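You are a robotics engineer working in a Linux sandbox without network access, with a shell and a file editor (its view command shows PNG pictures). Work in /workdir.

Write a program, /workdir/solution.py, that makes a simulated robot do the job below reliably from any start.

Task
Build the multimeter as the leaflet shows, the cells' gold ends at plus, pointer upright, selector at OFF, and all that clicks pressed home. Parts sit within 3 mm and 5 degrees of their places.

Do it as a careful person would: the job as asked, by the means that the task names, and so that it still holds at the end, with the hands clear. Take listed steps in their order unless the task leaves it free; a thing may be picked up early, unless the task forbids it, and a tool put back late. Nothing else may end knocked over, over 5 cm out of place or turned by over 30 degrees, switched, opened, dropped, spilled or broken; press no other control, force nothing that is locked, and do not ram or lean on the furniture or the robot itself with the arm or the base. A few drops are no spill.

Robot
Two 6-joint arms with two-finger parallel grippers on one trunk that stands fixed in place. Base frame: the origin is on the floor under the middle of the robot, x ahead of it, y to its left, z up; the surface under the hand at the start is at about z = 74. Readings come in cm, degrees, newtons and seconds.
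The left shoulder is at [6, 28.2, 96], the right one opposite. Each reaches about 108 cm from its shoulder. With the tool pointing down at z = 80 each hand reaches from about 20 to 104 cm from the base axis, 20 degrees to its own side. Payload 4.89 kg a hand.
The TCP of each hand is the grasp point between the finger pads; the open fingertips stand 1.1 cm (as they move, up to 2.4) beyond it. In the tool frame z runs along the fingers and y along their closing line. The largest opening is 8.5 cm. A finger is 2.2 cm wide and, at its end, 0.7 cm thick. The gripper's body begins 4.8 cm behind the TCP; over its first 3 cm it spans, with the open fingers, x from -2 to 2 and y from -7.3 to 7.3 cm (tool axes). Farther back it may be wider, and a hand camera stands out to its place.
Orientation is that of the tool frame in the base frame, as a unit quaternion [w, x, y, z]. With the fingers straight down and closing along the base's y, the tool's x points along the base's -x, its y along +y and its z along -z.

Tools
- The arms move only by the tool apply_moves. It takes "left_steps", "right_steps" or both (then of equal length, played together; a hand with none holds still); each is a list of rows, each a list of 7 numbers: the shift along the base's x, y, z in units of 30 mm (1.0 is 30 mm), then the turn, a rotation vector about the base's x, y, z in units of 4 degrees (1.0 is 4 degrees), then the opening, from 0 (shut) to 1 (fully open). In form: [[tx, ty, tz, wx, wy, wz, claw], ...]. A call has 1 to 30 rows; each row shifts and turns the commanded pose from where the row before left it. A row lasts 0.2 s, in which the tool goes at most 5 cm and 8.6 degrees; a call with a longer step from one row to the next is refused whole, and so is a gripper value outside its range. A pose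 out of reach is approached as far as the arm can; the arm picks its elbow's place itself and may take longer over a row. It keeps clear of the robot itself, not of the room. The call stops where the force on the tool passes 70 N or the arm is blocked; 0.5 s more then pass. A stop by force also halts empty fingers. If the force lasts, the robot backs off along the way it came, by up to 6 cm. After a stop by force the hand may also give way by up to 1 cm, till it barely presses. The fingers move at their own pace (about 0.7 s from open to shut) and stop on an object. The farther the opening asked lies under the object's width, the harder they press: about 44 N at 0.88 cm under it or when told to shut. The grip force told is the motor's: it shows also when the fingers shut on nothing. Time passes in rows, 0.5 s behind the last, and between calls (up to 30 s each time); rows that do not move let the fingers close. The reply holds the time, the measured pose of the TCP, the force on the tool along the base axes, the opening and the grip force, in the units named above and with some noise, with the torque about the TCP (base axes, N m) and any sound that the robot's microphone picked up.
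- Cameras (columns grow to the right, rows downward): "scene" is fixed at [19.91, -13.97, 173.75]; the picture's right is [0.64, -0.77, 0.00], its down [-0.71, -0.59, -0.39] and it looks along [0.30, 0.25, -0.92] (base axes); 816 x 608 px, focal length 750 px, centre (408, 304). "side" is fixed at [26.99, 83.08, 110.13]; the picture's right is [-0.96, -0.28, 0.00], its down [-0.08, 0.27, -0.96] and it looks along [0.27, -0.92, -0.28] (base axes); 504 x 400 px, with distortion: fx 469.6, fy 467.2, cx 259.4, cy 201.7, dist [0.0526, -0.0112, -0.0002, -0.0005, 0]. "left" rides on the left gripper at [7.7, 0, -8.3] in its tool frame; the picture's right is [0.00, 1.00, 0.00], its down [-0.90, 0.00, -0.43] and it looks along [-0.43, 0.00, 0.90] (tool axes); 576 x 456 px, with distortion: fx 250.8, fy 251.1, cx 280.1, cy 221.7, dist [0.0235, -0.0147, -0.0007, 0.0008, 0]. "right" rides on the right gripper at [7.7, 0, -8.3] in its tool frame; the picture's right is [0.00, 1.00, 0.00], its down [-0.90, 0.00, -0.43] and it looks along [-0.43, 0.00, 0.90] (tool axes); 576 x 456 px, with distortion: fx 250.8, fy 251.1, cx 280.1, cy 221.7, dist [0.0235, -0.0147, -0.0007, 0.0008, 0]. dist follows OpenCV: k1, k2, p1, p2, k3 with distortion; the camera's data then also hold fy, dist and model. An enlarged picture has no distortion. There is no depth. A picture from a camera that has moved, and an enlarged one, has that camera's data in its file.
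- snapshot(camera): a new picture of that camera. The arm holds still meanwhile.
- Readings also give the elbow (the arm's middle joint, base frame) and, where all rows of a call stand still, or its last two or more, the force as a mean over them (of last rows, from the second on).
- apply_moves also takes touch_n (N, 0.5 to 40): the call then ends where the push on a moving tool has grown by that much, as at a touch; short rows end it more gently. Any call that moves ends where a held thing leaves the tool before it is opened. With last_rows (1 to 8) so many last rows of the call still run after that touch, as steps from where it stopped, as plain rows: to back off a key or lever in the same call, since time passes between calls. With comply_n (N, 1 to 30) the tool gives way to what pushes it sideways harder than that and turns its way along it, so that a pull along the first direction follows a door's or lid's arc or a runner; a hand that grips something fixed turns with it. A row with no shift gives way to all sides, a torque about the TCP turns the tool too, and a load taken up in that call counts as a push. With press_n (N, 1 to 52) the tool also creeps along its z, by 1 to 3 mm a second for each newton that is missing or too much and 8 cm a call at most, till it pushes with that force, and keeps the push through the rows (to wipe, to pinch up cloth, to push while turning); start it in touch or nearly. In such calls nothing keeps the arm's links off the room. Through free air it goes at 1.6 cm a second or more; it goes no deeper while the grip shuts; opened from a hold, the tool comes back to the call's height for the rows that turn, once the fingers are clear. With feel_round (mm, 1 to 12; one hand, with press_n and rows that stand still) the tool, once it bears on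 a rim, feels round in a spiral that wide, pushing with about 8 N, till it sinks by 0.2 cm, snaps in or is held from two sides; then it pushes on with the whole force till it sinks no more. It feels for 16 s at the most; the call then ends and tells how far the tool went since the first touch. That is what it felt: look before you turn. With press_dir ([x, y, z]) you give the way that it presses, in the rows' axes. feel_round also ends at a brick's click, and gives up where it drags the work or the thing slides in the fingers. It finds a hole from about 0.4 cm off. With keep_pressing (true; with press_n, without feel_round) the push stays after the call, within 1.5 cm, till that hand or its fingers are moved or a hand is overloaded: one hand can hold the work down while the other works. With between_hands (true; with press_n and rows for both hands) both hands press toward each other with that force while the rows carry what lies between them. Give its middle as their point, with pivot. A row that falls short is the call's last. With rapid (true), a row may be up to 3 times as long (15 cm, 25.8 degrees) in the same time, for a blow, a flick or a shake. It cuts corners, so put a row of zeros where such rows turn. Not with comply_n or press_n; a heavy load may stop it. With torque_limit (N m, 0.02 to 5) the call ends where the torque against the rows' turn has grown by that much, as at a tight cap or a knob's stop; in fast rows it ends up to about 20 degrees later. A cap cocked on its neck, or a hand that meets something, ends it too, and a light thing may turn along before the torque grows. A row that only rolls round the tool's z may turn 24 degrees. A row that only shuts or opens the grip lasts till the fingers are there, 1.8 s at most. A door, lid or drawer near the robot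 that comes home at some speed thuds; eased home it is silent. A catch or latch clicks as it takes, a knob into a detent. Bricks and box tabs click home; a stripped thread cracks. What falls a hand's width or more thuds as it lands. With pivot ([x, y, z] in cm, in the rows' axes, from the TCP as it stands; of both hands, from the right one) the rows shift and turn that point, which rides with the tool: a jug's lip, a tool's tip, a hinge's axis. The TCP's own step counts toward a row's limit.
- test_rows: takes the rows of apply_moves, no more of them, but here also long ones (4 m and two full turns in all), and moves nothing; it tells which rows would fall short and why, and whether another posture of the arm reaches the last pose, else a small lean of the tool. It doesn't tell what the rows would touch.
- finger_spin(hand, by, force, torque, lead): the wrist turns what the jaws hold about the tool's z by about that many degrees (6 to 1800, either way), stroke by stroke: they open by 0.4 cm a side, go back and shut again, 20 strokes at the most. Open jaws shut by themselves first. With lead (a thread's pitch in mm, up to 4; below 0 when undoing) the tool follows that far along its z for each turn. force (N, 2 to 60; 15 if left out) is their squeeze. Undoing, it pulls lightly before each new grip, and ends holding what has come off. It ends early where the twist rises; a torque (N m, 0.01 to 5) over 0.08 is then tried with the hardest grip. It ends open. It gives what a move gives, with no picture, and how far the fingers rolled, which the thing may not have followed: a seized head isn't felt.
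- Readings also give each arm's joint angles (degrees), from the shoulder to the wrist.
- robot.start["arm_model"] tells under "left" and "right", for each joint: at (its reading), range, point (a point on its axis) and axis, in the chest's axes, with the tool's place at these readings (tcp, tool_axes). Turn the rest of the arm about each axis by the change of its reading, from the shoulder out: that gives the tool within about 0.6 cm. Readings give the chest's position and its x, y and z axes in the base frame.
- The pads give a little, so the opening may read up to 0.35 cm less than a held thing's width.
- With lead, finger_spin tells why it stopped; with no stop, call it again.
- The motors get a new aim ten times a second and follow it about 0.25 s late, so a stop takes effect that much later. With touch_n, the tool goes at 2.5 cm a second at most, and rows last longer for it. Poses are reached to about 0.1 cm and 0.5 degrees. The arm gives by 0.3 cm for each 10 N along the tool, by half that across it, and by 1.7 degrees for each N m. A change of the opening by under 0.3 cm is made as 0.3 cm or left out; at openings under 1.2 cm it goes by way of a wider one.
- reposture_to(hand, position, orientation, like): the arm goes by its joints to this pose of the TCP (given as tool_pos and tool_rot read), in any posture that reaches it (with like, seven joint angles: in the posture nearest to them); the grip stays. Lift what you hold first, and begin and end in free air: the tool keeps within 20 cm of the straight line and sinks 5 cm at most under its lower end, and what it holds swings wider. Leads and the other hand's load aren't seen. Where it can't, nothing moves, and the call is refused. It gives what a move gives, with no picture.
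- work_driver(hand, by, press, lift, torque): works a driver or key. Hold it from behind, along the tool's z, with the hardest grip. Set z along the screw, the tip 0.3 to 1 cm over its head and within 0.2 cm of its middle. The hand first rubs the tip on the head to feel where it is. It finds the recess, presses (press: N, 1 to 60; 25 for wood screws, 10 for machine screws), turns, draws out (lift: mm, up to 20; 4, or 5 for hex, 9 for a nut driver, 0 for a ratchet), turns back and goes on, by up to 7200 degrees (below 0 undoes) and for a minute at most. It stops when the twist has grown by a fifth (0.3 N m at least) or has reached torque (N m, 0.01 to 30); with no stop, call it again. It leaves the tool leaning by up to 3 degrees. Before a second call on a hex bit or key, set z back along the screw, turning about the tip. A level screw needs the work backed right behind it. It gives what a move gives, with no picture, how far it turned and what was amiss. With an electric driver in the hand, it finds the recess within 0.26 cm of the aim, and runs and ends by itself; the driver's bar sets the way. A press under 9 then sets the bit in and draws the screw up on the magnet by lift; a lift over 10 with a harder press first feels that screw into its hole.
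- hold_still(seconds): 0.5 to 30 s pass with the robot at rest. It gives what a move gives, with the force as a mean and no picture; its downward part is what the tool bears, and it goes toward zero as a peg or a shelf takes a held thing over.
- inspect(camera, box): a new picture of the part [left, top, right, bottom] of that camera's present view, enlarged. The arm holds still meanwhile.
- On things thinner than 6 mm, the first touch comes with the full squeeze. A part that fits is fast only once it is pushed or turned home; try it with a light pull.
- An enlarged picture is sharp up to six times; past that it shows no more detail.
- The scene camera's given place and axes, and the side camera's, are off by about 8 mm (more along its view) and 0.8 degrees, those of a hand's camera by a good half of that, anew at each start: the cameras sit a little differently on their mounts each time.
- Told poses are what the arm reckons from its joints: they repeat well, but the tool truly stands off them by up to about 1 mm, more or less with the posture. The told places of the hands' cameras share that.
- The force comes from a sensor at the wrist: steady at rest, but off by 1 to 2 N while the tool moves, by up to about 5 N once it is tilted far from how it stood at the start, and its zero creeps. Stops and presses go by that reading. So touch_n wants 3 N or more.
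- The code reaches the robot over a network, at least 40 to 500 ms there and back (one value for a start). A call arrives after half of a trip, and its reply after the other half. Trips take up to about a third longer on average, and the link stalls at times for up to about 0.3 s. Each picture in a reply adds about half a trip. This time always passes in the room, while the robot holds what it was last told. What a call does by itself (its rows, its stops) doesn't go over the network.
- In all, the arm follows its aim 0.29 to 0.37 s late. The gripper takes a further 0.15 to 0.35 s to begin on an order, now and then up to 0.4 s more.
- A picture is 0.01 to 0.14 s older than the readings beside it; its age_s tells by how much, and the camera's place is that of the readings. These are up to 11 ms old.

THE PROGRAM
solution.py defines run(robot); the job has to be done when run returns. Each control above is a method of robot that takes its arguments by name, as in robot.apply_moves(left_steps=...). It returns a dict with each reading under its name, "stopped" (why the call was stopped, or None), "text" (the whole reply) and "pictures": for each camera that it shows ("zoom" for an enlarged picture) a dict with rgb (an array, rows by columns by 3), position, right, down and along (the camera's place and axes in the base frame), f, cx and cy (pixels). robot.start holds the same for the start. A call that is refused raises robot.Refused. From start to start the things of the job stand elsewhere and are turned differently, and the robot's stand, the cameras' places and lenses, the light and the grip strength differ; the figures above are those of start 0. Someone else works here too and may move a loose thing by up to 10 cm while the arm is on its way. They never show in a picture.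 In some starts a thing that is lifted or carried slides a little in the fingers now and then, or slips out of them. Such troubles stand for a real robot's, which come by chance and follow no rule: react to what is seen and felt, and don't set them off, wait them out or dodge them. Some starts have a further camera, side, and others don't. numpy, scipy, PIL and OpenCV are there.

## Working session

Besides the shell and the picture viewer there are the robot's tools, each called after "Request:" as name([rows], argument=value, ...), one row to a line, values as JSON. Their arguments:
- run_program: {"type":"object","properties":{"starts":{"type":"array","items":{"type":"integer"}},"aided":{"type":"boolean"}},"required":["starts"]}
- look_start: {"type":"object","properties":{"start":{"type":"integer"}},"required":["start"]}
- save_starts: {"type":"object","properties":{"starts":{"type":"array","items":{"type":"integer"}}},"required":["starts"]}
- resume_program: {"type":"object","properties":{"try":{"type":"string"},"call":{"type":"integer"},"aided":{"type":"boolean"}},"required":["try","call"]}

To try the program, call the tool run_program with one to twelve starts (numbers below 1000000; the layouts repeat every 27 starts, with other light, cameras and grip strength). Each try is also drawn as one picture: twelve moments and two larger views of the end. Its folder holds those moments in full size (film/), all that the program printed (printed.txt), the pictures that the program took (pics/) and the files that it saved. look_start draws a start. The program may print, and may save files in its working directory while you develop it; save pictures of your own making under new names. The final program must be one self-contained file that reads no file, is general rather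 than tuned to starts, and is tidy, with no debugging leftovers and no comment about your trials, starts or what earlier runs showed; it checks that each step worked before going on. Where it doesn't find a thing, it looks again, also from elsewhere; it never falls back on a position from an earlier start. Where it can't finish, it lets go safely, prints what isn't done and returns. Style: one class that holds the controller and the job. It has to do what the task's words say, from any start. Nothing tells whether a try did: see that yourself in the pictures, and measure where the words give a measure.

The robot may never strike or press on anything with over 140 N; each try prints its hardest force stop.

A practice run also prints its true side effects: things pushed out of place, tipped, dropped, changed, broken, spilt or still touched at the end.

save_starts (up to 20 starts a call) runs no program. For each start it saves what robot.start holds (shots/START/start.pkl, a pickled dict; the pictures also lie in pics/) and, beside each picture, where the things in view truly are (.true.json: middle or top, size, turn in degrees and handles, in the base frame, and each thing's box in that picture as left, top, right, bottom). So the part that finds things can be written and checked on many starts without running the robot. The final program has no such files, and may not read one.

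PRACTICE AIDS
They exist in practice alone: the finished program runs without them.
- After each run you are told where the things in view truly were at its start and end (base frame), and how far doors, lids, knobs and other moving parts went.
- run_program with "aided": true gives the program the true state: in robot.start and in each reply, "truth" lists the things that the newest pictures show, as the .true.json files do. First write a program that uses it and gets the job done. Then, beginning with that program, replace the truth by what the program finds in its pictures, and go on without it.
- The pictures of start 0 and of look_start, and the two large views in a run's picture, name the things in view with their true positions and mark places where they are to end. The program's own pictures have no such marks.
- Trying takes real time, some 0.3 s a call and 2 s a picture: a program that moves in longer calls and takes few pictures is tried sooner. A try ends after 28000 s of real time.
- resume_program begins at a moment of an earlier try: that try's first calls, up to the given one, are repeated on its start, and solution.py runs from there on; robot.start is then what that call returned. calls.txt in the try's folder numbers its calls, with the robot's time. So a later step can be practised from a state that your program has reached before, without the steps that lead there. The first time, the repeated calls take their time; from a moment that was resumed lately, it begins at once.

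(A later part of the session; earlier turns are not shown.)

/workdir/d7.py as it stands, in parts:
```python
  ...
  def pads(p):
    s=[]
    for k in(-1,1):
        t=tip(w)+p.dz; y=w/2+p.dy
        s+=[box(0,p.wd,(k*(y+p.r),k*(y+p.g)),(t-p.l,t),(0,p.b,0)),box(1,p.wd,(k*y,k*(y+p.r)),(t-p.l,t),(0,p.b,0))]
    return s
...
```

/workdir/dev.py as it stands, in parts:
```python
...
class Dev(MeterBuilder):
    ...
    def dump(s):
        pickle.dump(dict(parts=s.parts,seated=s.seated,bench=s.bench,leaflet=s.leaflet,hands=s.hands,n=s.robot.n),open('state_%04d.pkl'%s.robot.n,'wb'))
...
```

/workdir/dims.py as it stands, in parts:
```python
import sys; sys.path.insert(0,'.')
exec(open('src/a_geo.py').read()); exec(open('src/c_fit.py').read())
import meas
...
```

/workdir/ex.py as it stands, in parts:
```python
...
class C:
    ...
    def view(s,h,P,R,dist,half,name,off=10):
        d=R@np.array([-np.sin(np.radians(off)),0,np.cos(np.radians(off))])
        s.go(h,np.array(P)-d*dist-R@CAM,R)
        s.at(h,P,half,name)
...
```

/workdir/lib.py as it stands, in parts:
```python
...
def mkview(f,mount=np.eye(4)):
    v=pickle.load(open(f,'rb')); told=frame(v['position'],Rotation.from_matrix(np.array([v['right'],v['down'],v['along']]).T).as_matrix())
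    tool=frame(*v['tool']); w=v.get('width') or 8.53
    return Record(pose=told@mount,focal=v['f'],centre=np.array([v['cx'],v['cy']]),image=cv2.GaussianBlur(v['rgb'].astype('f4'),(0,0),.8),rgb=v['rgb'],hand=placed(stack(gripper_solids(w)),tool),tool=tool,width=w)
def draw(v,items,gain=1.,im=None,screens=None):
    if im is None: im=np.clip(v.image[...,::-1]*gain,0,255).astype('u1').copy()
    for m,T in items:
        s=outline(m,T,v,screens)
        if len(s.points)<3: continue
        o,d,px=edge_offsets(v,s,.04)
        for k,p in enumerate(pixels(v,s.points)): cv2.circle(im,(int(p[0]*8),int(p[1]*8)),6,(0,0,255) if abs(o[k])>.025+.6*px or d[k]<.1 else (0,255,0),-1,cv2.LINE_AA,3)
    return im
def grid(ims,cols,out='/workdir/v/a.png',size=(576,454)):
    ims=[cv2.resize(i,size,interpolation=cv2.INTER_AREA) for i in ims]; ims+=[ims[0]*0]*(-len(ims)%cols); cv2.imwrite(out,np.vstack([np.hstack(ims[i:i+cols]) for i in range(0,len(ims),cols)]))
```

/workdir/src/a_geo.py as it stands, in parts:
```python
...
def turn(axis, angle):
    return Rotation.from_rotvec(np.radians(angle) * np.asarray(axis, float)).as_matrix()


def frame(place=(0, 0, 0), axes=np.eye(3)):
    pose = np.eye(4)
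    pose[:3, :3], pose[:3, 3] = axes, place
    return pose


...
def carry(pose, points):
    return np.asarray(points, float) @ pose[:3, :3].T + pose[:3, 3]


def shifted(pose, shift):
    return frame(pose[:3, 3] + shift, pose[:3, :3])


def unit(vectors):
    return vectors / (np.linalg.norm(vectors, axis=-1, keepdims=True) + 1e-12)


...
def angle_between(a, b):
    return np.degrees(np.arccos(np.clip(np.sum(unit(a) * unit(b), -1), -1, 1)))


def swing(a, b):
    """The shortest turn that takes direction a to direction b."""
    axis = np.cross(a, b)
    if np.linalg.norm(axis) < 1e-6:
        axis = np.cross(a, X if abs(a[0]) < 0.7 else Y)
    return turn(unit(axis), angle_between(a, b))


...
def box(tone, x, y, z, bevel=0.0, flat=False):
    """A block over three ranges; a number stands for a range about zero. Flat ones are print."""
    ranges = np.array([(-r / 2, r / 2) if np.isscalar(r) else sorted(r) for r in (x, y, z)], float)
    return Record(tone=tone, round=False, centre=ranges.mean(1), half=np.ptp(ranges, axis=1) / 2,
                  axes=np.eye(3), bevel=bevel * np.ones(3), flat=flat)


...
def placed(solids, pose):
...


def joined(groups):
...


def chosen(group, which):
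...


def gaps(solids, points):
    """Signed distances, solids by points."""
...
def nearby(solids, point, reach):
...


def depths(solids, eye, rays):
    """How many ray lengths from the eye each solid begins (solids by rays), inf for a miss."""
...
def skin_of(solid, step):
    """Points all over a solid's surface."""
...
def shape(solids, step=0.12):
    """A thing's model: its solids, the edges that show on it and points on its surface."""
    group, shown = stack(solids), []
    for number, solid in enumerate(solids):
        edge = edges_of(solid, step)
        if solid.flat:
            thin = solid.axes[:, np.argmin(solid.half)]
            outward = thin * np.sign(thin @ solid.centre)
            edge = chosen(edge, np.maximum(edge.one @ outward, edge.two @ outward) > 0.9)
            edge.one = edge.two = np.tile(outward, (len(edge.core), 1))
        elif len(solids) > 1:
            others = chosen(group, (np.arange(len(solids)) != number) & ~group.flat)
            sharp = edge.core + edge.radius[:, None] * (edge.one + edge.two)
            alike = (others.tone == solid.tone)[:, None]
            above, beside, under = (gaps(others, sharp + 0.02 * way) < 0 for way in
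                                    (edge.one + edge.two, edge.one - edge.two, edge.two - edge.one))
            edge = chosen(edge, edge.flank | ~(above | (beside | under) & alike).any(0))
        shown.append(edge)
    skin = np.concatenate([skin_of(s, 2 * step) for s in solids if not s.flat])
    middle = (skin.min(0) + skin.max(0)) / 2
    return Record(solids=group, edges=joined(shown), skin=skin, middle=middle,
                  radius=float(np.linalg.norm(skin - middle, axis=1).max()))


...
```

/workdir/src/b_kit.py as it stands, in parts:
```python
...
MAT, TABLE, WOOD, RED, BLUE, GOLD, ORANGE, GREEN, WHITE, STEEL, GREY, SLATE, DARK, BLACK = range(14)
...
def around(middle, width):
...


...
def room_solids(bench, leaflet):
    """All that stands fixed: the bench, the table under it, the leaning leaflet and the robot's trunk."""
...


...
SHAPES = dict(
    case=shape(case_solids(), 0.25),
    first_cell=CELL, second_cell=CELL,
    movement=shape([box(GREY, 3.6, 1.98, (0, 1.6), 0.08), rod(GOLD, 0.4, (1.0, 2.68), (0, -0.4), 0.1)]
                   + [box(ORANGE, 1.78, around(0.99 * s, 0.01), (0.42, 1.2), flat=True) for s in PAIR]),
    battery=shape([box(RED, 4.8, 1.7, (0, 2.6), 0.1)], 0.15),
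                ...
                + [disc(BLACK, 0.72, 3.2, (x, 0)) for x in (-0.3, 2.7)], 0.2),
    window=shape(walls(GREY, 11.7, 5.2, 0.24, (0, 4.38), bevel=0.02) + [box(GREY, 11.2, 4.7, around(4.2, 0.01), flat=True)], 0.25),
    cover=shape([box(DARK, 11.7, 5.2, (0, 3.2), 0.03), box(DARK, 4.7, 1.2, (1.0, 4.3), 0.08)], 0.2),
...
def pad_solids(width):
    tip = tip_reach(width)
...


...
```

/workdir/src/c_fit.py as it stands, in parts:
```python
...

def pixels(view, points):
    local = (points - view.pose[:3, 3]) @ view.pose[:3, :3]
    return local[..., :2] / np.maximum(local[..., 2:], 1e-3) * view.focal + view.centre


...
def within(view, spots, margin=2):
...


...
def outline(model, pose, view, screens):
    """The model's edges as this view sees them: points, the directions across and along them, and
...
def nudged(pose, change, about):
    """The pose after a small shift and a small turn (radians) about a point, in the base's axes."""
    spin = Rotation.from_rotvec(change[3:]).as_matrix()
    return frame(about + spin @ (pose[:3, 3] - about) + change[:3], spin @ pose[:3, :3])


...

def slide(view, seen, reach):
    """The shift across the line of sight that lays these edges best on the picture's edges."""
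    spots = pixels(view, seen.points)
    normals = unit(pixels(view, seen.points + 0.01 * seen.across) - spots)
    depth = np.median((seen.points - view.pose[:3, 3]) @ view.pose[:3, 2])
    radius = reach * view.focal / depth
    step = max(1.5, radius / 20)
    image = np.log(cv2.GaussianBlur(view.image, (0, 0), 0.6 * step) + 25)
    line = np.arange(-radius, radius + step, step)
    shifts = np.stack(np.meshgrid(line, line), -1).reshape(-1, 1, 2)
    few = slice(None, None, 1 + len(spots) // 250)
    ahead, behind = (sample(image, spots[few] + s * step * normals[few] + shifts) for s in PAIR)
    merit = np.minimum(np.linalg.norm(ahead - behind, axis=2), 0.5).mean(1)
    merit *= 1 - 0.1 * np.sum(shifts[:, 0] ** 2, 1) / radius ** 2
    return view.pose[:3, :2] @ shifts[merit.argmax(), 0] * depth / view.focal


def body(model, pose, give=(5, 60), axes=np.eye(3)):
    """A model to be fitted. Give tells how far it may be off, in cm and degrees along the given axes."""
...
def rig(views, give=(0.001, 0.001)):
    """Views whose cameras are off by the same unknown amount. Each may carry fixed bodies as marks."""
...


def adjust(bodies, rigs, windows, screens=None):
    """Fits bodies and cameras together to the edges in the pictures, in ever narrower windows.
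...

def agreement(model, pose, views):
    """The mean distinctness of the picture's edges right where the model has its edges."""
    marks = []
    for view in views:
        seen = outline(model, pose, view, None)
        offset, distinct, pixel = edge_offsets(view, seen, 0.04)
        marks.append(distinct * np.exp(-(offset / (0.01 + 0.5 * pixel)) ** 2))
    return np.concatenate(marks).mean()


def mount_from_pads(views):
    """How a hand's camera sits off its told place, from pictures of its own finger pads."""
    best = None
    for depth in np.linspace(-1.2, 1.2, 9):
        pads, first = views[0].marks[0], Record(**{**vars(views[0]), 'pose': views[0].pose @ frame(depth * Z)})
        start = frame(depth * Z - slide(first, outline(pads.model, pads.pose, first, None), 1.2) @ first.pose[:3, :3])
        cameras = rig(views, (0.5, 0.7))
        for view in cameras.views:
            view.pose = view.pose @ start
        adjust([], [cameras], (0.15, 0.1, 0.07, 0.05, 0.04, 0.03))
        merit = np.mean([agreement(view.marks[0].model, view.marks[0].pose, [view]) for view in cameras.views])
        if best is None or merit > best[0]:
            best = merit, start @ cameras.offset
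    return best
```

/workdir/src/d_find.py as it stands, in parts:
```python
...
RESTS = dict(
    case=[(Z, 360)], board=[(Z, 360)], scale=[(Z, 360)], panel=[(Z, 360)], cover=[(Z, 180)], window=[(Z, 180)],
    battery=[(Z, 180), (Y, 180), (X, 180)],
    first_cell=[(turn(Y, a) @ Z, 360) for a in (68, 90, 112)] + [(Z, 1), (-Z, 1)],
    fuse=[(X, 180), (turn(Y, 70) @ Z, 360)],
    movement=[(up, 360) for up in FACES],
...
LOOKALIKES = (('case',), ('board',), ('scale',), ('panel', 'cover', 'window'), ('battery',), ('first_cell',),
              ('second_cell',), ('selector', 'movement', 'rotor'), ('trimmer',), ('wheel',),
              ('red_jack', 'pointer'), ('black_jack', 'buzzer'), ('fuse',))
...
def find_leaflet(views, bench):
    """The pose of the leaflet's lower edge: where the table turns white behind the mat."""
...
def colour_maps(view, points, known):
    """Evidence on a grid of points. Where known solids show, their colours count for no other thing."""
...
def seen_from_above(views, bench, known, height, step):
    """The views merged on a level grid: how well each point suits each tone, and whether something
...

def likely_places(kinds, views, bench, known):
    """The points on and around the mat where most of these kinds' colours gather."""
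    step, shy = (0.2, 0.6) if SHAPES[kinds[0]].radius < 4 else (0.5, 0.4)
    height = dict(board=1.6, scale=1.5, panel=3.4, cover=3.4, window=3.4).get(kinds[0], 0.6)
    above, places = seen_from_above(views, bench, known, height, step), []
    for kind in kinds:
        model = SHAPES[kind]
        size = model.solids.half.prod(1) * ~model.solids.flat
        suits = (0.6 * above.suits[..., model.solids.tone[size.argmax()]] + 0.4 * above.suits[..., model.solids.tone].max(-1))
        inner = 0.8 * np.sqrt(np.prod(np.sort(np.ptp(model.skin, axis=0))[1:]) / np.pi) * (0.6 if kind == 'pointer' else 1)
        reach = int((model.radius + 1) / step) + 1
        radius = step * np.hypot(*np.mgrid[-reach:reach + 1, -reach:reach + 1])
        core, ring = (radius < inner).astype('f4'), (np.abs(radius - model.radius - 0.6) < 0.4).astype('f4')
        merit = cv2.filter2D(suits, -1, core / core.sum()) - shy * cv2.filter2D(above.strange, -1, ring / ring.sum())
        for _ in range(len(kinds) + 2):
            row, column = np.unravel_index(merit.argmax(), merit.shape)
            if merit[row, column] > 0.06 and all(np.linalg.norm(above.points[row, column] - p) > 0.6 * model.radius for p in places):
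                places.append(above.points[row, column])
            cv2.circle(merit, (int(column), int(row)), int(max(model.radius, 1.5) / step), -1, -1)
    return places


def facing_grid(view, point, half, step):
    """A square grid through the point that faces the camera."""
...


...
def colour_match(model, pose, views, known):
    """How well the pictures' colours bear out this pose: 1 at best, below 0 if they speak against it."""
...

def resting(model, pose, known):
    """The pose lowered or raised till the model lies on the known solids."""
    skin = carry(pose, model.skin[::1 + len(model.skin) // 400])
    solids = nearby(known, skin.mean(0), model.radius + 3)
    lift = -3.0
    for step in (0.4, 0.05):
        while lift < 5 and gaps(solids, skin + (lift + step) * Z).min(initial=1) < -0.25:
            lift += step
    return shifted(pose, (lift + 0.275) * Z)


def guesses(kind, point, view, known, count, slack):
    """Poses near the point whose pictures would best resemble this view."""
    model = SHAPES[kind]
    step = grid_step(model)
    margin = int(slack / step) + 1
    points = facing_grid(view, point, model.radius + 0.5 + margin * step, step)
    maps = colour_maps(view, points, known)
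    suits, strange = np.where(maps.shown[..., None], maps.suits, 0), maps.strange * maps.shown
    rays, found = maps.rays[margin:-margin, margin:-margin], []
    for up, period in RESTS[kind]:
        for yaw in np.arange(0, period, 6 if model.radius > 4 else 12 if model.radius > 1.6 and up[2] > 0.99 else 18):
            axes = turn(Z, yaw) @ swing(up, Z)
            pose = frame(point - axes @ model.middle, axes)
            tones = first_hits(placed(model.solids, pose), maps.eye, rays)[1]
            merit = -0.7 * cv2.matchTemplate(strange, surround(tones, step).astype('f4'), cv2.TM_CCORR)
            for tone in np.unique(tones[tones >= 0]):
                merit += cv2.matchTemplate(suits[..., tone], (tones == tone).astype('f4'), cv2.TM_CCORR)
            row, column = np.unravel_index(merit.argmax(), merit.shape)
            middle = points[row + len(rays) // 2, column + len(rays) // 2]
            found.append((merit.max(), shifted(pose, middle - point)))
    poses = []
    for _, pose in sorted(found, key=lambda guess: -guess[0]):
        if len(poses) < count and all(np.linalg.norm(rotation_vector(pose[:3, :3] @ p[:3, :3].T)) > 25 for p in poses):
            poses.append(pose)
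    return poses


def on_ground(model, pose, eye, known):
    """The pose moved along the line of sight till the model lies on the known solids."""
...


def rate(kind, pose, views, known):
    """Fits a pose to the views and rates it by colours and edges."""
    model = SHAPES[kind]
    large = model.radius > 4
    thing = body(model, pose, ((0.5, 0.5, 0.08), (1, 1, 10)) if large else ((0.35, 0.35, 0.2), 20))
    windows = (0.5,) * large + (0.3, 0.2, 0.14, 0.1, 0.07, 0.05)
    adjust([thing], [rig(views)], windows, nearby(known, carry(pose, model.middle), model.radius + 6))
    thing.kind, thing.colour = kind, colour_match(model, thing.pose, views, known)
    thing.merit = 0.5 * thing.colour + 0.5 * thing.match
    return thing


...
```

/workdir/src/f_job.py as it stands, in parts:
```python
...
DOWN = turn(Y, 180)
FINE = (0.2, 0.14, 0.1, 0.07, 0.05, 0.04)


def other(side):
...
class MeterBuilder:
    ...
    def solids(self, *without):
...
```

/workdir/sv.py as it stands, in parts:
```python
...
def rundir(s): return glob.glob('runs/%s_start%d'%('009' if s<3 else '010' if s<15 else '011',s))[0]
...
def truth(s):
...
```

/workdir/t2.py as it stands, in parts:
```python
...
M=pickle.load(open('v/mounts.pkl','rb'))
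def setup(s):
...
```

```bash
cd /workdir && cp -r src v/src_018 && python3 - <<'EOF'
p='src/a_geo.py'; s=open(p).read()
a=s.index("    skin = np.concatenate([skin_of(s, 2 * step)")
s=s[:a]+'''    return completed(group, joined(shown), np.concatenate([skin_of(s, 2 * step) for s in solids if not s.flat]))


def completed(solids, edges, skin):
    middle, bulk = (skin.min(0) + skin.max(0)) / 2, np.argmax(solids.half.prod(1) * ~solids.flat)
    return Record(solids=solids, edges=edges, skin=skin, middle=middle, bulk=chosen(solids, bulk),
                  radius=float(np.linalg.norm(skin - middle, axis=1).max()))


def merged(pieces):
    """One model made of several, each at its pose."""
    edges = [Record(**{**vars(model.edges), 'core': carry(pose, model.edges.core),
                       **{key: getattr(model.edges, key) @ pose[:3, :3].T for key in ('tangent', 'one', 'two')}})
             for model, pose in pieces]
    return completed(joined([placed(model.solids, pose) for model, pose in pieces]), joined(edges),
                     np.concatenate([carry(pose, model.skin) for model, pose in pieces]))
'''
s=s.replace('''def unit(vectors):''','''def turned(pose, spin, about):
    return frame(about + spin @ (pose[:3, 3] - about), Rotation.from_matrix(spin @ pose[:3, :3]).as_matrix())


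def unit(vectors):''')
open(p,'w').write(s)

p='src/b_kit.py'; s=open(p).read()
s=s.replace("[box(GREY, 11.2, 4.7, around(4.2, 0.01), flat=True)], 0.25)","[box(GREY, 11.3, 4.8, (4.1, 4.3))], 0.25)")
open(p,'w').write(s)

p='src/c_fit.py'; s=open(p).read()
s=s.replace('''    spin = Rotation.from_rotvec(change[3:]).as_matrix()
    return frame(about + spin @ (pose[:3, 3] - about) + change[:3], spin @ pose[:3, :3])
''','''    return shifted(turned(pose, Rotation.from_rotvec(change[3:]).as_matrix(), about), change[:3])
''')
s=s.replace('''def slide(view, seen, reach):
    """The shift across the line of sight that lays these edges best on the picture's edges."""
''','''def slides(view, seen, reach, count):
    """The shifts across the line of sight that lay these edges best on the picture's edges."""
    if len(seen.points) < 3:
        return []
''')
s=s.replace('''    return view.pose[:3, :2] @ shifts[merit.argmax(), 0] * depth / view.focal
''','''    merit = merit.reshape(len(line), -1).astype('f4')
    peaks = np.flatnonzero(merit >= cv2.dilate(merit, np.ones((3, 3), 'u1')))
    best = peaks[np.argsort(-merit.flat[peaks])[:count]]
    return list(shifts[best, 0] @ view.pose[:3, :2].T * depth / view.focal)
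''')
s=s.replace("slide(first, outline(pads.model, pads.pose, first, None), 1.2) @","slides(first, outline(pads.model, pads.pose, first, None), 1.2, 1)[0] @")
s=s.replace('''def agreement(model''','''def lock_on(thing, view, screens, reach):
    """The best of several fits of a body to one view, begun where it is and at the likeliest shifts."""
    seen, fits = outline(thing.model, thing.pose, view, joined([screens, view.hand])), []
    for shift in [0 * Z] + slides(view, seen, reach, 3):
        fits.append(Record(**{**vars(thing), 'pose': shifted(thing.pose, shift)}))
        adjust(fits[-1:], [rig([view])], FINE, screens)
    return max(fits, key=lambda fit: fit.match)


def agreement(model''')
s=s.replace('''def pixels(view, points):''','''FINE = (0.14, 0.1, 0.07, 0.05, 0.04)


def pixels(view, points):''')
open(p,'w').write(s)

p='src/d_find.py'; s=open(p).read()
s=s.replace('''def likely_places(kinds, views, bench, known):
    """The points on and around the mat where most of these kinds' colours gather."""
    step, shy = (0.2, 0.6) if SHAPES[kinds[0]].radius < 4 else (0.5, 0.4)
    height = dict(board=1.6, scale=1.5, panel=3.4, cover=3.4, window=3.4).get(kinds[0], 0.6)
    above, places = seen_from_above(views, bench, known, height, step), []
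    for kind in kinds:
        model = SHAPES[kind]
        size = model.solids.half.prod(1) * ~model.solids.flat
        suits = (0.6 * above.suits[..., model.solids.tone[size.argmax()]] + 0.4 * above.suits[..., model.solids.tone].max(-1))
''','''def likely_places(models, views, bench, known):
    """The points on and around the mat where most of these parts' colours gather."""
    first = next(iter(models))
    step, shy = (0.2, 0.6) if models[first].radius < 4 else (0.5, 0.4)
    height = dict(board=1.6, scale=1.5, panel=3.4, cover=3.4, window=3.4).get(first, 0.6)
    above, places = seen_from_above(views, bench, known, height, step), []
    for kind, model in models.items():
        suits = 0.6 * above.suits[..., model.bulk.tone] + 0.4 * above.suits[..., np.unique(model.solids.tone)].max(-1)
''')
s=s.replace("for _ in range(len(kinds) + 2):","for _ in range(len(models) + 2):")
a=s.index("def resting("); b=s.index("def guesses(")
s=s[:a]+'''def resting(model, pose, known):
    """The pose lowered or raised till the model lies on the known solids. Walls beside it don't count."""
    skin, middle = carry(pose, model.skin[::1 + len(model.skin) // 1500]), carry(pose, model.middle)
    eye = middle + 900 * Z
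    rays = skin + 0.2 * unit((middle - skin) * (1, 1, 0)) - eye
    floors = eye[2] + depths(nearby(known, middle, model.radius + 6), eye, rays) * rays[:, 2]
    lifts = (floors - skin[:, 2])[floors < middle[2] + 0.9]
    return shifted(pose, np.clip(lifts.max(initial=-9), -6, 3) * Z)


def lying_flat(model, pose, known):
    """The pose with the part's nearest face or flank turned down onto what is under it."""
    nearest = pose[:3, np.argmax(np.abs(pose[2, :3]))]
    rolls = model.bulk.round and abs(pose[2, 2]) < 0.7
    spin = swing(pose[:3, 2], unit(pose[:3, 2] * (1, 1, 0))) if rolls else swing(nearest * np.sign(nearest[2]), Z)
    return resting(model, turned(pose, spin, carry(pose, model.middle)), known)


'''+s[b:]
s=s.replace('''def guesses(kind, point, view, known, count, slack):
    """Poses near the point whose pictures would best resemble this view."""
    model = SHAPES[kind]
''','''def guesses(model, rests, point, view, known, slack):
    """Three poses near the point whose pictures would best resemble this view."""
''').replace("for up, period in RESTS[kind]:","for up, period in rests:").replace("if len(poses) < count and","if len(poses) < 3 and")
a=s.index("def rate(")
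s=s[:a]+'''def rate(model, pose, views, known, flat=False):
    """Fits a pose to the views and rates it by colours and edges."""
    large = model.radius > 4
    give = ((0.5, 0.5, 0.02), (0.1, 0.1, 20)) if flat else ((0.5, 0.5, 0.15), (3, 3, 10)) if large else ((0.35, 0.35, 0.2), 20)
    fit = body(model, pose, give)
    adjust([fit], [rig(views)], (0.5,) * large + (0.3, 0.2) + FINE[:-1], nearby(known, middle_of(fit), model.radius + 6))
    fit.flat, fit.merit = flat, 0.5 * colour_match(model, fit.pose, views, known) + 0.5 * fit.match
    return fit


def settle(fit, views, known):
    """The fit made again with the part lying flat, unless it plainly leans."""
    flat = rate(fit.model, lying_flat(fit.model, fit.pose, known), views, known, True)
    return flat if flat.merit > fit.merit - 0.1 else fit


def right_way_round(fit, views, known):
    """Tries the part turned over and turned round, and keeps the way that shows most of its edges."""
    fits, about = [fit], carry(fit.pose, fit.model.bulk.centre)
    for axis in fit.pose[:3, :3].T[2 * (fit.model.radius > 4):]:
        pose = turned(fit.pose, turn(axis, 180), about)
        fits.append(rate(fit.model, resting(fit.model, pose, known) if fit.flat else pose, views, known, fit.flat))
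    best = max(other.merit for other in fits)
    return max(fits, key=lambda other: (other.merit > best - 0.08, other.count * (other.match - 0.45)))


def recognise(model, rests, point, views, known, slack=0.5):
    """The best fit of a part near the point, with the views that show the place best, or None."""
    views = [v for v in views if within(v, pixels(v, point), -60 * (model.radius > 4))]
    if not views:
        return None

    def worth(view):
        maps = colour_maps(view, facing_grid(view, point, model.radius, model.radius / 4), known)
        clear = maps.shown & (maps.distance > 1 - 1.2 / np.linalg.norm(point - maps.eye))
        return clear.mean() ** 3 * unit(point - maps.eye)[2] ** 2 * np.sqrt(view.focal / np.linalg.norm(point - maps.eye))

    views = sorted(views, key=worth, reverse=True)[:4]
    poses = guesses(model, rests, point, views[0], known, slack + 0.45 * model.radius)
    fits = [rate(model, on_ground(model, pose, views[0].pose[:3, 3], known), views, known) for pose in poses]
    return Record(**vars(max(fits, key=lambda fit: fit.merit)), views=views)


def middle_of(thing):
    return carry(thing.pose, thing.model.middle)


def overlap(one, other):
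    return gaps(placed(one.model.solids, one.pose), carry(other.pose, other.model.skin)).min() < -0.3 or (
        np.linalg.norm(middle_of(one) - middle_of(other)) < 0.5 * min(one.model.radius, other.model.radius))


def tell_apart(models, views, bench, known):
    """Finds parts that resemble each other, giving each the place that suits them all best."""
    places, options = likely_places(models, views, bench, known), []
    for kind, model in models.items():
        fits = []
        for point in places:
            if len(models) > 1 or not any(fit.merit > 0.75 for fit in fits):
                fits += filter(None, [recognise(model, RESTS[kind], point, views, known)])
        options.append([(kind, fit) for fit in fits if fit.merit > 0.33] + [None])
    choices = (dict(filter(None, choice)) for choice in itertools.product(*options))
    choice = next(choice for choice in sorted(choices, key=lambda choice: -sum(fit.merit for fit in choice.values()))
                  if not any(overlap(a, b) for a, b in itertools.combinations(choice.values(), 2)))
    return {kind: right_way_round(settle(fit, fit.views, known), fit.views, known) for kind, fit in choice.items()}
'''
open(p,'w').write(s)
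p='src/f_job.py'; s=open(p).read()
s=s.replace("FINE = (0.2, 0.14, 0.1, 0.07, 0.05, 0.04)\n","")
open(p,'w').write(s)
EOF
cat > t3.py <<'EOF'
from lib import *
import lib
from t2 import setup,M
NAMES={'meter case':'case','block battery':'battery','switch rotor':'rotor','scale plate':'scale','round cell':'cell','battery cover':'cover','range board':'board','meter fuse':'fuse','buzzer':'buzzer','zero trimmer':'trimmer','range panel':'panel','range selector':'selector','zero wheel':'wheel','red jack':'red_jack','black jack':'black_jack'}
_settle=lib.settle; LOG={}
def settle(fit,views,known):
    flat=rate(fit.model,lying_flat(fit.model,fit.pose,known),views,known,True); LOG[id(fit.model)]=(fit.merit-flat.merit,angle_between(fit.pose[:3,2],Z)); return _settle(fit,views,known)
lib.settle=settle
def run(s,verbose=False):
    t0=time.time()
    V,B,F,tint=setup(s); B[2,3]=74.95
    Lf=find_leaflet(V[6:],B); known=room_solids(B,Lf); T=truth(s)['things']; found={}; line=[]
    for kinds in LOOKALIKES:
        if kinds[0]=='battery':
            hs=[('left' if 'left' in f else 'right') for f in sorted(glob.glob(rundir(s)+'/g*.pkl'))]; R=[]
            for h in('left','right'):
                W=[mkview(rundir(s)+'/f%d_%s.pkl'%(w,h),M[s,h]) for w in (30,100)]
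                for v in W: v.marks=[body(shape(pad_solids(v.width),.1),v.tool)]
                R.append(rig([v for v,k in zip(V,hs) if k==h]+W,(.3,.6)))
            bs=[body(f.model,f.pose,((.5,.5,.02),(.1,.1,3))) for f in found.values()]+[body(SHAPES['bench'],B,((.5,.5,.002),(.01,.01,1)))]
            adjust(bs,R,(.3,.2,.14,.1,.07,.05))
            for v,k in zip(V,hs): v.pose=v.pose@R[k=='right'].offset
            B=bs[-1].pose; known=room_solids(B,Lf)
            for f,b in zip(found.values(),bs): f.pose=b.pose; known=joined([known,placed(f.model.solids,f.pose)])
        fits=tell_apart({k:SHAPES[k] for k in kinds},V[:6],B,known)
        line+=[k+':NONE' for k in kinds if k not in fits]
        for kind,f in fits.items():
            found[kind]=f; known=joined([known,placed(f.model.solids,f.pose)])
            c=middle_of(f); tt=[t for t in T if NAMES[t['name']]==kind or NAMES[t['name']]=='cell' and 'cell' in kind]
            d,ft=LOG[id(f.model)]; tilt=angle_between(f.pose[:3,2],Z)
            if not tt:
                if f.merit<.55 or not f.flat or kind=='pointer' and tilt>5: line.append('%s:m%.2f t%.0f d%.2f'%(kind,f.merit,tilt,d))
                continue
            t=min(tt,key=lambda t:np.linalg.norm(c-t['centre'])); e=c-t['centre']
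            lying='cell' in kind or kind=='fuse'; want=90 if lying else t['tilt']
            yaw=(np.degrees(np.arctan2(f.pose[1,0],f.pose[0,0]))-t['yaw']+180)%360-180 if kind in('case','board','scale','panel','selector') and want==0 else 0
            if np.abs(e).max()>.3 or f.merit<.5 or abs(tilt-want)>6 or abs(yaw)>5 or not f.flat: line.append('%s:e%.1f m%.2f t%.0f/%.0f(%.0f d%.2f)'%(kind,np.linalg.norm(e),f.merit,tilt,want,ft,d)+(' YAW%.0f'%yaw if abs(yaw)>5 else ''))
    print(s,'%.0fs'%(time.time()-t0),' | '.join(line),flush=True)
    pickle.dump((B,Lf,{k:f.pose for k,f in found.items()}),open('v/found%d.pkl'%s,'wb'))
    return V,found
if __name__=='__main__':
    S=[int(a) for a in sys.argv[1:]]
    for s in S: V,found=run(s,len(S)==1)
    if len(S)==1: grid([draw(v,[(f.model,f.pose) for f in found.values()]) for v in V[:6]],3)
EOF
export OMP_NUM_THREADS=1; (python3 t3.py $(seq 0 13) > v/o1.txt 2>&1 &); timeout 570 python3 t3.py $(seq 14 26) > v/o2.txt 2>&1; cat v/o1.txt v/o2.txt
```

```text
0 31s case:e0.5 m0.80 t0/0(1 d-0.00) | board:e0.4 m0.58 t0/0(1 d0.02) | scale:e0.4 m0.97 t0/0(1 d0.00) | cover:e0.4 m0.67 t0/0(1 d0.05) | battery:e0.3 m0.83 t179/0(1 d0.14) | movement:m0.53 t0 d0.04 | wheel:e0.1 m0.48 t0/0(4 d0.02) | pointer:m0.62 t180 d-0.00
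1 34s case:e0.5 m0.70 t0/0(1 d0.02) | cover:e0.4 m0.62 t0/0(2 d0.00) | trimmer:e0.3 m0.71 t90/79(60 d0.04) | pointer:m0.55 t27 d0.26
2 35s board:e0.2 m0.40 t0/0(0 d0.09) | wheel:e0.1 m0.81 t2/0(2 d0.15) | pointer:m0.93 t180 d-0.00
3 30s wheel:e0.1 m0.93 t5/0(5 d0.20)
4 30s selector:e0.1 m0.79 t0/0(178 d-0.05) YAW-23 | wheel:e0.1 m0.94 t5/0(5 d0.16)
5 28s cover:e0.8 m0.64 t0/0(0 d0.02)
6 32s case:e0.4 m0.73 t0/0(1 d0.04) | battery:e0.1 m0.87 t180/0(0 d-0.06) | second_cell:e0.4 m0.79 t90/90(85 d0.01) | movement:m0.47 t90 d0.07 | rotor:e0.5 m0.63 t10/27(10 d0.21) | wheel:e0.1 m0.91 t2/0(2 d0.13)
7 31s cover:e0.3 m0.57 t0/0(2 d0.03) | first_cell:e0.3 m0.95 t107/90(107 d0.18) | second_cell:e0.1 m0.84 t69/90(69 d0.22) | wheel:e0.1 m0.90 t6/0(6 d0.10)
8 33s rotor:e0.2 m0.63 t41/41(41 d0.31) | trimmer:e1.8 m0.70 t170/10(9 d0.22)
9 33s second_cell:e0.4 m0.58 t90/90(87 d0.02) | rotor:e0.3 m0.75 t28/28(28 d0.24) | fuse:e0.2 m0.80 t117/90(63 d0.24)
10 28s 
11 30s board:e0.2 m0.68 t1/0(1 d0.12) | selector:e0.1 m0.66 t0/0(178 d0.01) YAW53 | pointer:m0.93 t180 d-0.03
12 30s board:e0.4 m0.77 t0/0(1 d0.01) | scale:e0.3 m0.91 t0/0(1 d0.06) | cover:e0.3 m0.75 t0/0(2 d-0.12) | rotor:e0.1 m0.70 t32/33(32 d0.29) | wheel:e0.1 m0.94 t6/0(6 d0.14) | pointer:m0.84 t180 d0.07
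14 37s movement:m0.53 t90 d0.01 | trimmer:e0.4 m0.71 t111/90(111 d0.25) | red_jack:e0.4 m0.64 t90/90(94 d-0.01)
15 34s rotor:e0.1 m0.86 t180/0(1 d0.05) | wheel:e0.2 m0.92 t6/0(6 d0.15)
16 33s case:e0.5 m0.68 t0/0(0 d0.01) YAW-180 | wheel:e0.1 m0.91 t3/0(3 d0.18) | fuse:e0.6 m0.59 t107/90(72 d0.23)
17 30s rotor:e0.2 m0.86 t37/37(37 d0.32) | wheel:e0.1 m0.92 t5/0(5 d0.20) | pointer:m0.90 t180 d-0.16
18 31s movement:m0.54 t90 d0.01
19 29s panel:e0.3 m0.71 t0/0(0 d-0.04) | rotor:e0.2 m0.75 t29/30(29 d0.20) | wheel:e0.3 m0.91 t2/180(2 d0.25)
20 34s movement:m0.55 t90 d0.01 | pointer:m0.64 t180 d0.00
21 26s wheel:e0.1 m0.93 t6/0(6 d0.12) | fuse:e0.6 m0.68 t108/90(70 d0.19)
22 34s second_cell:e0.7 m0.72 t115/90(114 d0.27) | rotor:e0.1 m0.84 t180/0(2 d-0.01) | wheel:e0.1 m0.88 t5/0(5 d0.16) | pointer:m0.79 t90 d-0.00
23 29s wheel:e0.1 m0.93 t6/0(6 d0.14) | pointer:m0.90 t19 d0.18 | fuse:e0.6 m0.73 t113/90(67 d0.11)
24 30s second_cell:e0.9 m0.86 t113/90(113 d0.13) | rotor:e0.2 m0.75 t38/38(38 d0.23)
25 29s case:e0.1 m0.77 t0/0(0 d0.01) YAW180 | second_cell:e0.5 m0.74 t90/90(105 d0.09) | wheel:e0.1 m0.94 t5/0(5 d0.23)
26 29s panel:e0.4 m0.53 t0/0(0 d0.00) | first_cell:e0.1 m0.86 t89/90(89 d0.13) | selector:e0.2 m0.68 t0/32(36 d0.08)
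```

```bash
cd /workdir; ls; wc -l src/*; cat build.sh; cat src/a_geo.py
```

```text
__pycache__
ba.py
ba2.py
build.sh
camv.py
d1.py
d2.py
d3.py
d4.py
d5.py
d6.py
d7.py
d8.py
dev.py
dims.py
ex.py
lib.py
m1.py
m2.py
meas.py
mont.py
ortho.py
pf.py
pics
runs
shots
solution.py
src
start0
sv.py
t1.py
t10.py
t11.py
t12.py
t2.py
t3.py
t4.py
t5.py
t6.py
t7.py
t8.py
t9.py
tab.py
v
  206 src/a_geo.py
  130 src/b_kit.py
  202 src/c_fit.py
  340 src/d_find.py
  227 src/e_plan.py
  474 src/f_job.py
 1579 total
#!/bin/bash
# build.sh final | build.sh dev [LAST kind] [state.pkl]
cd /workdir; cat src/[a-f]_*.py > solution.py
if [ "$1" != final ]; then cat dev.py >> solution.py; echo "LAST='$2'" >> solution.py
 if [ -n "$3" ]; then python3 -c "import sys;print('RESUME=%r'%open('$3','rb').read())" >> solution.py; else echo "RESUME=None" >> solution.py; fi
 [ -f extra.py ] && cat extra.py >> solution.py
fi
python3 -m py_compile solution.py
"""Builds the multimeter kit with two arms. Lengths are in cm, angles in degrees."""
import functools
import itertools
from types import SimpleNamespace as Record

import cv2
import numpy as np
from scipy.spatial.transform import Rotation

X, Y, Z = np.eye(3)


# ---------------------------------------------------------------- rigid motions

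def turn(axis, angle):
    return Rotation.from_rotvec(np.radians(angle) * np.asarray(axis, float)).as_matrix()


def frame(place=(0, 0, 0), axes=np.eye(3)):
    pose = np.eye(4)
    pose[:3, :3], pose[:3, 3] = axes, place
    return pose


def inverse(pose):
    return frame(-pose[:3, :3].T @ pose[:3, 3], pose[:3, :3].T)


def carry(pose, points):
    return np.asarray(points, float) @ pose[:3, :3].T + pose[:3, 3]


def shifted(pose, shift):
    return frame(pose[:3, 3] + shift, pose[:3, :3])


def turned(pose, spin, about):
    return frame(about + spin @ (pose[:3, 3] - about), Rotation.from_matrix(spin @ pose[:3, :3]).as_matrix())


def unit(vectors):
    return vectors / (np.linalg.norm(vectors, axis=-1, keepdims=True) + 1e-12)


def rotation_vector(axes):
    return np.degrees(Rotation.from_matrix(axes).as_rotvec())


def angle_between(a, b):
    return np.degrees(np.arccos(np.clip(np.sum(unit(a) * unit(b), -1), -1, 1)))


def swing(a, b):
    """The shortest turn that takes direction a to direction b."""
    axis = np.cross(a, b)
    if np.linalg.norm(axis) < 1e-6:
        axis = np.cross(a, X if abs(a[0]) < 0.7 else Y)
    return turn(unit(axis), angle_between(a, b))


# ---------------------------------------------------------------- shapes

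def box(tone, x, y, z, bevel=0.0, flat=False):
    """A block over three ranges; a number stands for a range about zero. Flat ones are print."""
    ranges = np.array([(-r / 2, r / 2) if np.isscalar(r) else sorted(r) for r in (x, y, z)], float)
    return Record(tone=tone, round=False, centre=ranges.mean(1), half=np.ptp(ranges, axis=1) / 2,
                  axes=np.eye(3), bevel=bevel * np.ones(3), flat=flat)


def rod(tone, diameter, span, at=(0, 0), bevel=0.0, flat=False, along=Z):
    """A cylinder that spans a range along z (placed at x, y) or along x (placed at y, z)."""
    axes = np.eye(3) if along[2] else np.array([Y, Z, X]).T
    half = np.array([diameter / 2, diameter / 2, abs(span[1] - span[0]) / 2])
    return Record(tone=tone, round=True, centre=axes @ [*at, np.mean(span)], half=half,
                  axes=axes, bevel=bevel * np.ones(3), flat=flat)


def walls(tone, length, width, thick, z, at=(0, 0), bevel=0.0):
    x, y = at
    return [wall for s in (-1, 1) for wall in (
        box(tone, (x - length / 2, x + length / 2), (y + s * width / 2, y + s * (width / 2 - thick)), z, bevel),
        box(tone, (x + s * length / 2, x + s * (length / 2 - thick)), (y - width / 2, y + width / 2), z, bevel))]


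def stack(solids):
    return Record(**{key: np.array([getattr(s, key) for s in solids]) for key in vars(solids[0])})


def placed(solids, pose):
    return Record(**{**vars(solids), 'centre': carry(pose, solids.centre), 'axes': pose[:3, :3] @ solids.axes})


def joined(groups):
    return Record(**{key: np.concatenate([getattr(g, key) for g in groups]) for key in vars(groups[0])})


def chosen(group, which):
    return Record(**{key: value[which] for key, value in vars(group).items()})


def gaps(solids, points):
    """Signed distances, solids by points."""
    axes = solids.axes.transpose(0, 2, 1)
    local = np.abs(axes.astype('f4') @ points.T.astype('f4') - (axes @ solids.centre[..., None]).astype('f4'))
    curved = solids.round
    local[curved, 0] = np.hypot(local[curved, 0], local[curved, 1])
    local[curved, 1] = -9
    over = local - solids.half[..., None].astype('f4')
    return np.sqrt(np.sum(np.maximum(over, 0) ** 2, 1)) + np.minimum(over.max(1), 0)


def nearby(solids, point, reach):
    return chosen(solids, ~solids.flat & (gaps(solids, point[None])[:, 0] < reach))


def depths(solids, eye, rays):
    """How many ray lengths from the eye each solid begins (solids by rays), inf for a miss."""
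    axes, half = solids.axes.transpose(0, 2, 1), solids.half[..., None].astype('f4')
    start = (axes @ (eye - solids.centre)[..., None]).astype('f4')
    way = axes.astype('f4') @ rays.T.astype('f4')
    way[np.abs(way) < 1e-7] = 1e-7
    middle, reach = -start / way, half / np.abs(way)
    curved = solids.round
    if curved.any():
        s, w = start[curved, :2], way[curved, :2]
        square = np.sum(w * w, 1)
        room = (half[curved, 0] ** 2 - (s[:, 0] * w[:, 1] - s[:, 1] * w[:, 0]) ** 2 / square) / square
        middle[curved, :2] = (-np.sum(s * w, 1) / square)[:, None]
        reach[curved, :2] = np.where(room > 0, np.sqrt(np.abs(room)), -1)[:, None]
    near, far = (middle - reach).max(1), (middle + reach).min(1)
    return np.where((near < far) & (near > 0), near, np.inf)


def spaced(half, step):
    count = max(1, int(round(2 * half / step)))
    return ((np.arange(count) + 0.5) / count * 2 - 1) * half


def edges_of(solid, step):
    """Edge samples: point on the core under the bevel, tangent, the two faces' normals, bevel, and
    whether it is a cylinder's flank, whose outline depends on the eye."""
    rows, half = [], solid.half
    if solid.round:
        bevel = solid.bevel[0]
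        for a in np.radians(spaced(180, min(20, np.degrees(step / half[0])))):
            out = np.array([np.cos(a), np.sin(a), 0])
            rows += [(out * (half[0] - bevel) + s * Z * (half[2] - bevel), np.cross(Z, out), out, s * Z, bevel, 0)
                     for s in (-1, 1)]
        if not solid.flat:
            rows += [(z * Z, s * Z, X, -X, half[0], 1) for z in spaced(half[2] - bevel, step) for s in (-1, 1)]
    else:
        for (t, a, b), sa, sb in itertools.product(((X, Y, Z), (Y, Z, X), (Z, X, Y)), (-1, 1), (-1, 1)):
            bevel, length = solid.bevel @ t, half @ t - max(solid.bevel @ a, solid.bevel @ b)
            corner = (sa * a + sb * b) * (half - bevel)
            if length > 0.04:
                rows += [(corner + u * t, t, sa * a, sb * b, bevel, 0) for u in spaced(length, step)]
    core, tangent, one, two, radius, flank = (np.array(column) for column in zip(*rows))
    axes = solid.axes.T
    return Record(core=core @ axes + solid.centre, tangent=tangent @ axes, one=one @ axes, two=two @ axes,
                  radius=radius, flank=flank > 0, tone=np.full(len(rows), solid.tone))


def skin_of(solid, step):
    """Points all over a solid's surface."""
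    lines = [np.linspace(-h, h, int(np.ceil(2 * h / step)) + 1) for h in solid.half]
    points = np.stack(np.meshgrid(*lines), -1).reshape(-1, 3)
    points = points[(np.abs(points) > solid.half - 1e-6).any(1)]
    if solid.round:
        points[:, :2] = unit(points[:, :2]) * np.abs(points[:, :2]).max(1, keepdims=True)
    return points @ solid.axes.T + solid.centre


def shape(solids, step=0.12):
    """A thing's model: its solids, the edges that show on it and points on its surface."""
    group, shown = stack(solids), []
    for number, solid in enumerate(solids):
        edge = edges_of(solid, step)
        if solid.flat:
            thin = solid.axes[:, np.argmin(solid.half)]
            outward = thin * np.sign(thin @ solid.centre)
            edge = chosen(edge, np.maximum(edge.one @ outward, edge.two @ outward) > 0.9)
            edge.one = edge.two = np.tile(outward, (len(edge.core), 1))
        elif len(solids) > 1:
            others = chosen(group, (np.arange(len(solids)) != number) & ~group.flat)
            sharp = edge.core + edge.radius[:, None] * (edge.one + edge.two)
            alike = (others.tone == solid.tone)[:, None]
            above, beside, under = (gaps(others, sharp + 0.02 * way) < 0 for way in
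                                    (edge.one + edge.two, edge.one - edge.two, edge.two - edge.one))
            edge = chosen(edge, edge.flank | ~(above | (beside | under) & alike).any(0))
        shown.append(edge)
    return completed(group, joined(shown), np.concatenate([skin_of(s, 2 * step) for s in solids if not s.flat]))


def completed(solids, edges, skin):
    middle, bulk = (skin.min(0) + skin.max(0)) / 2, np.argmax(solids.half.prod(1) * ~solids.flat)
    return Record(solids=solids, edges=edges, skin=skin, middle=middle, bulk=chosen(solids, bulk),
                  radius=float(np.linalg.norm(skin - middle, axis=1).max()))


def merged(pieces):
    """One model made of several, each at its pose."""
    edges = [Record(**{**vars(model.edges), 'core': carry(pose, model.edges.core),
                       **{key: getattr(model.edges, key) @ pose[:3, :3].T for key in ('tangent', 'one', 'two')}})
             for model, pose in pieces]
    return completed(joined([placed(model.solids, pose) for model, pose in pieces]), joined(edges),
                     np.concatenate([carry(pose, model.skin) for model, pose in pieces]))
```

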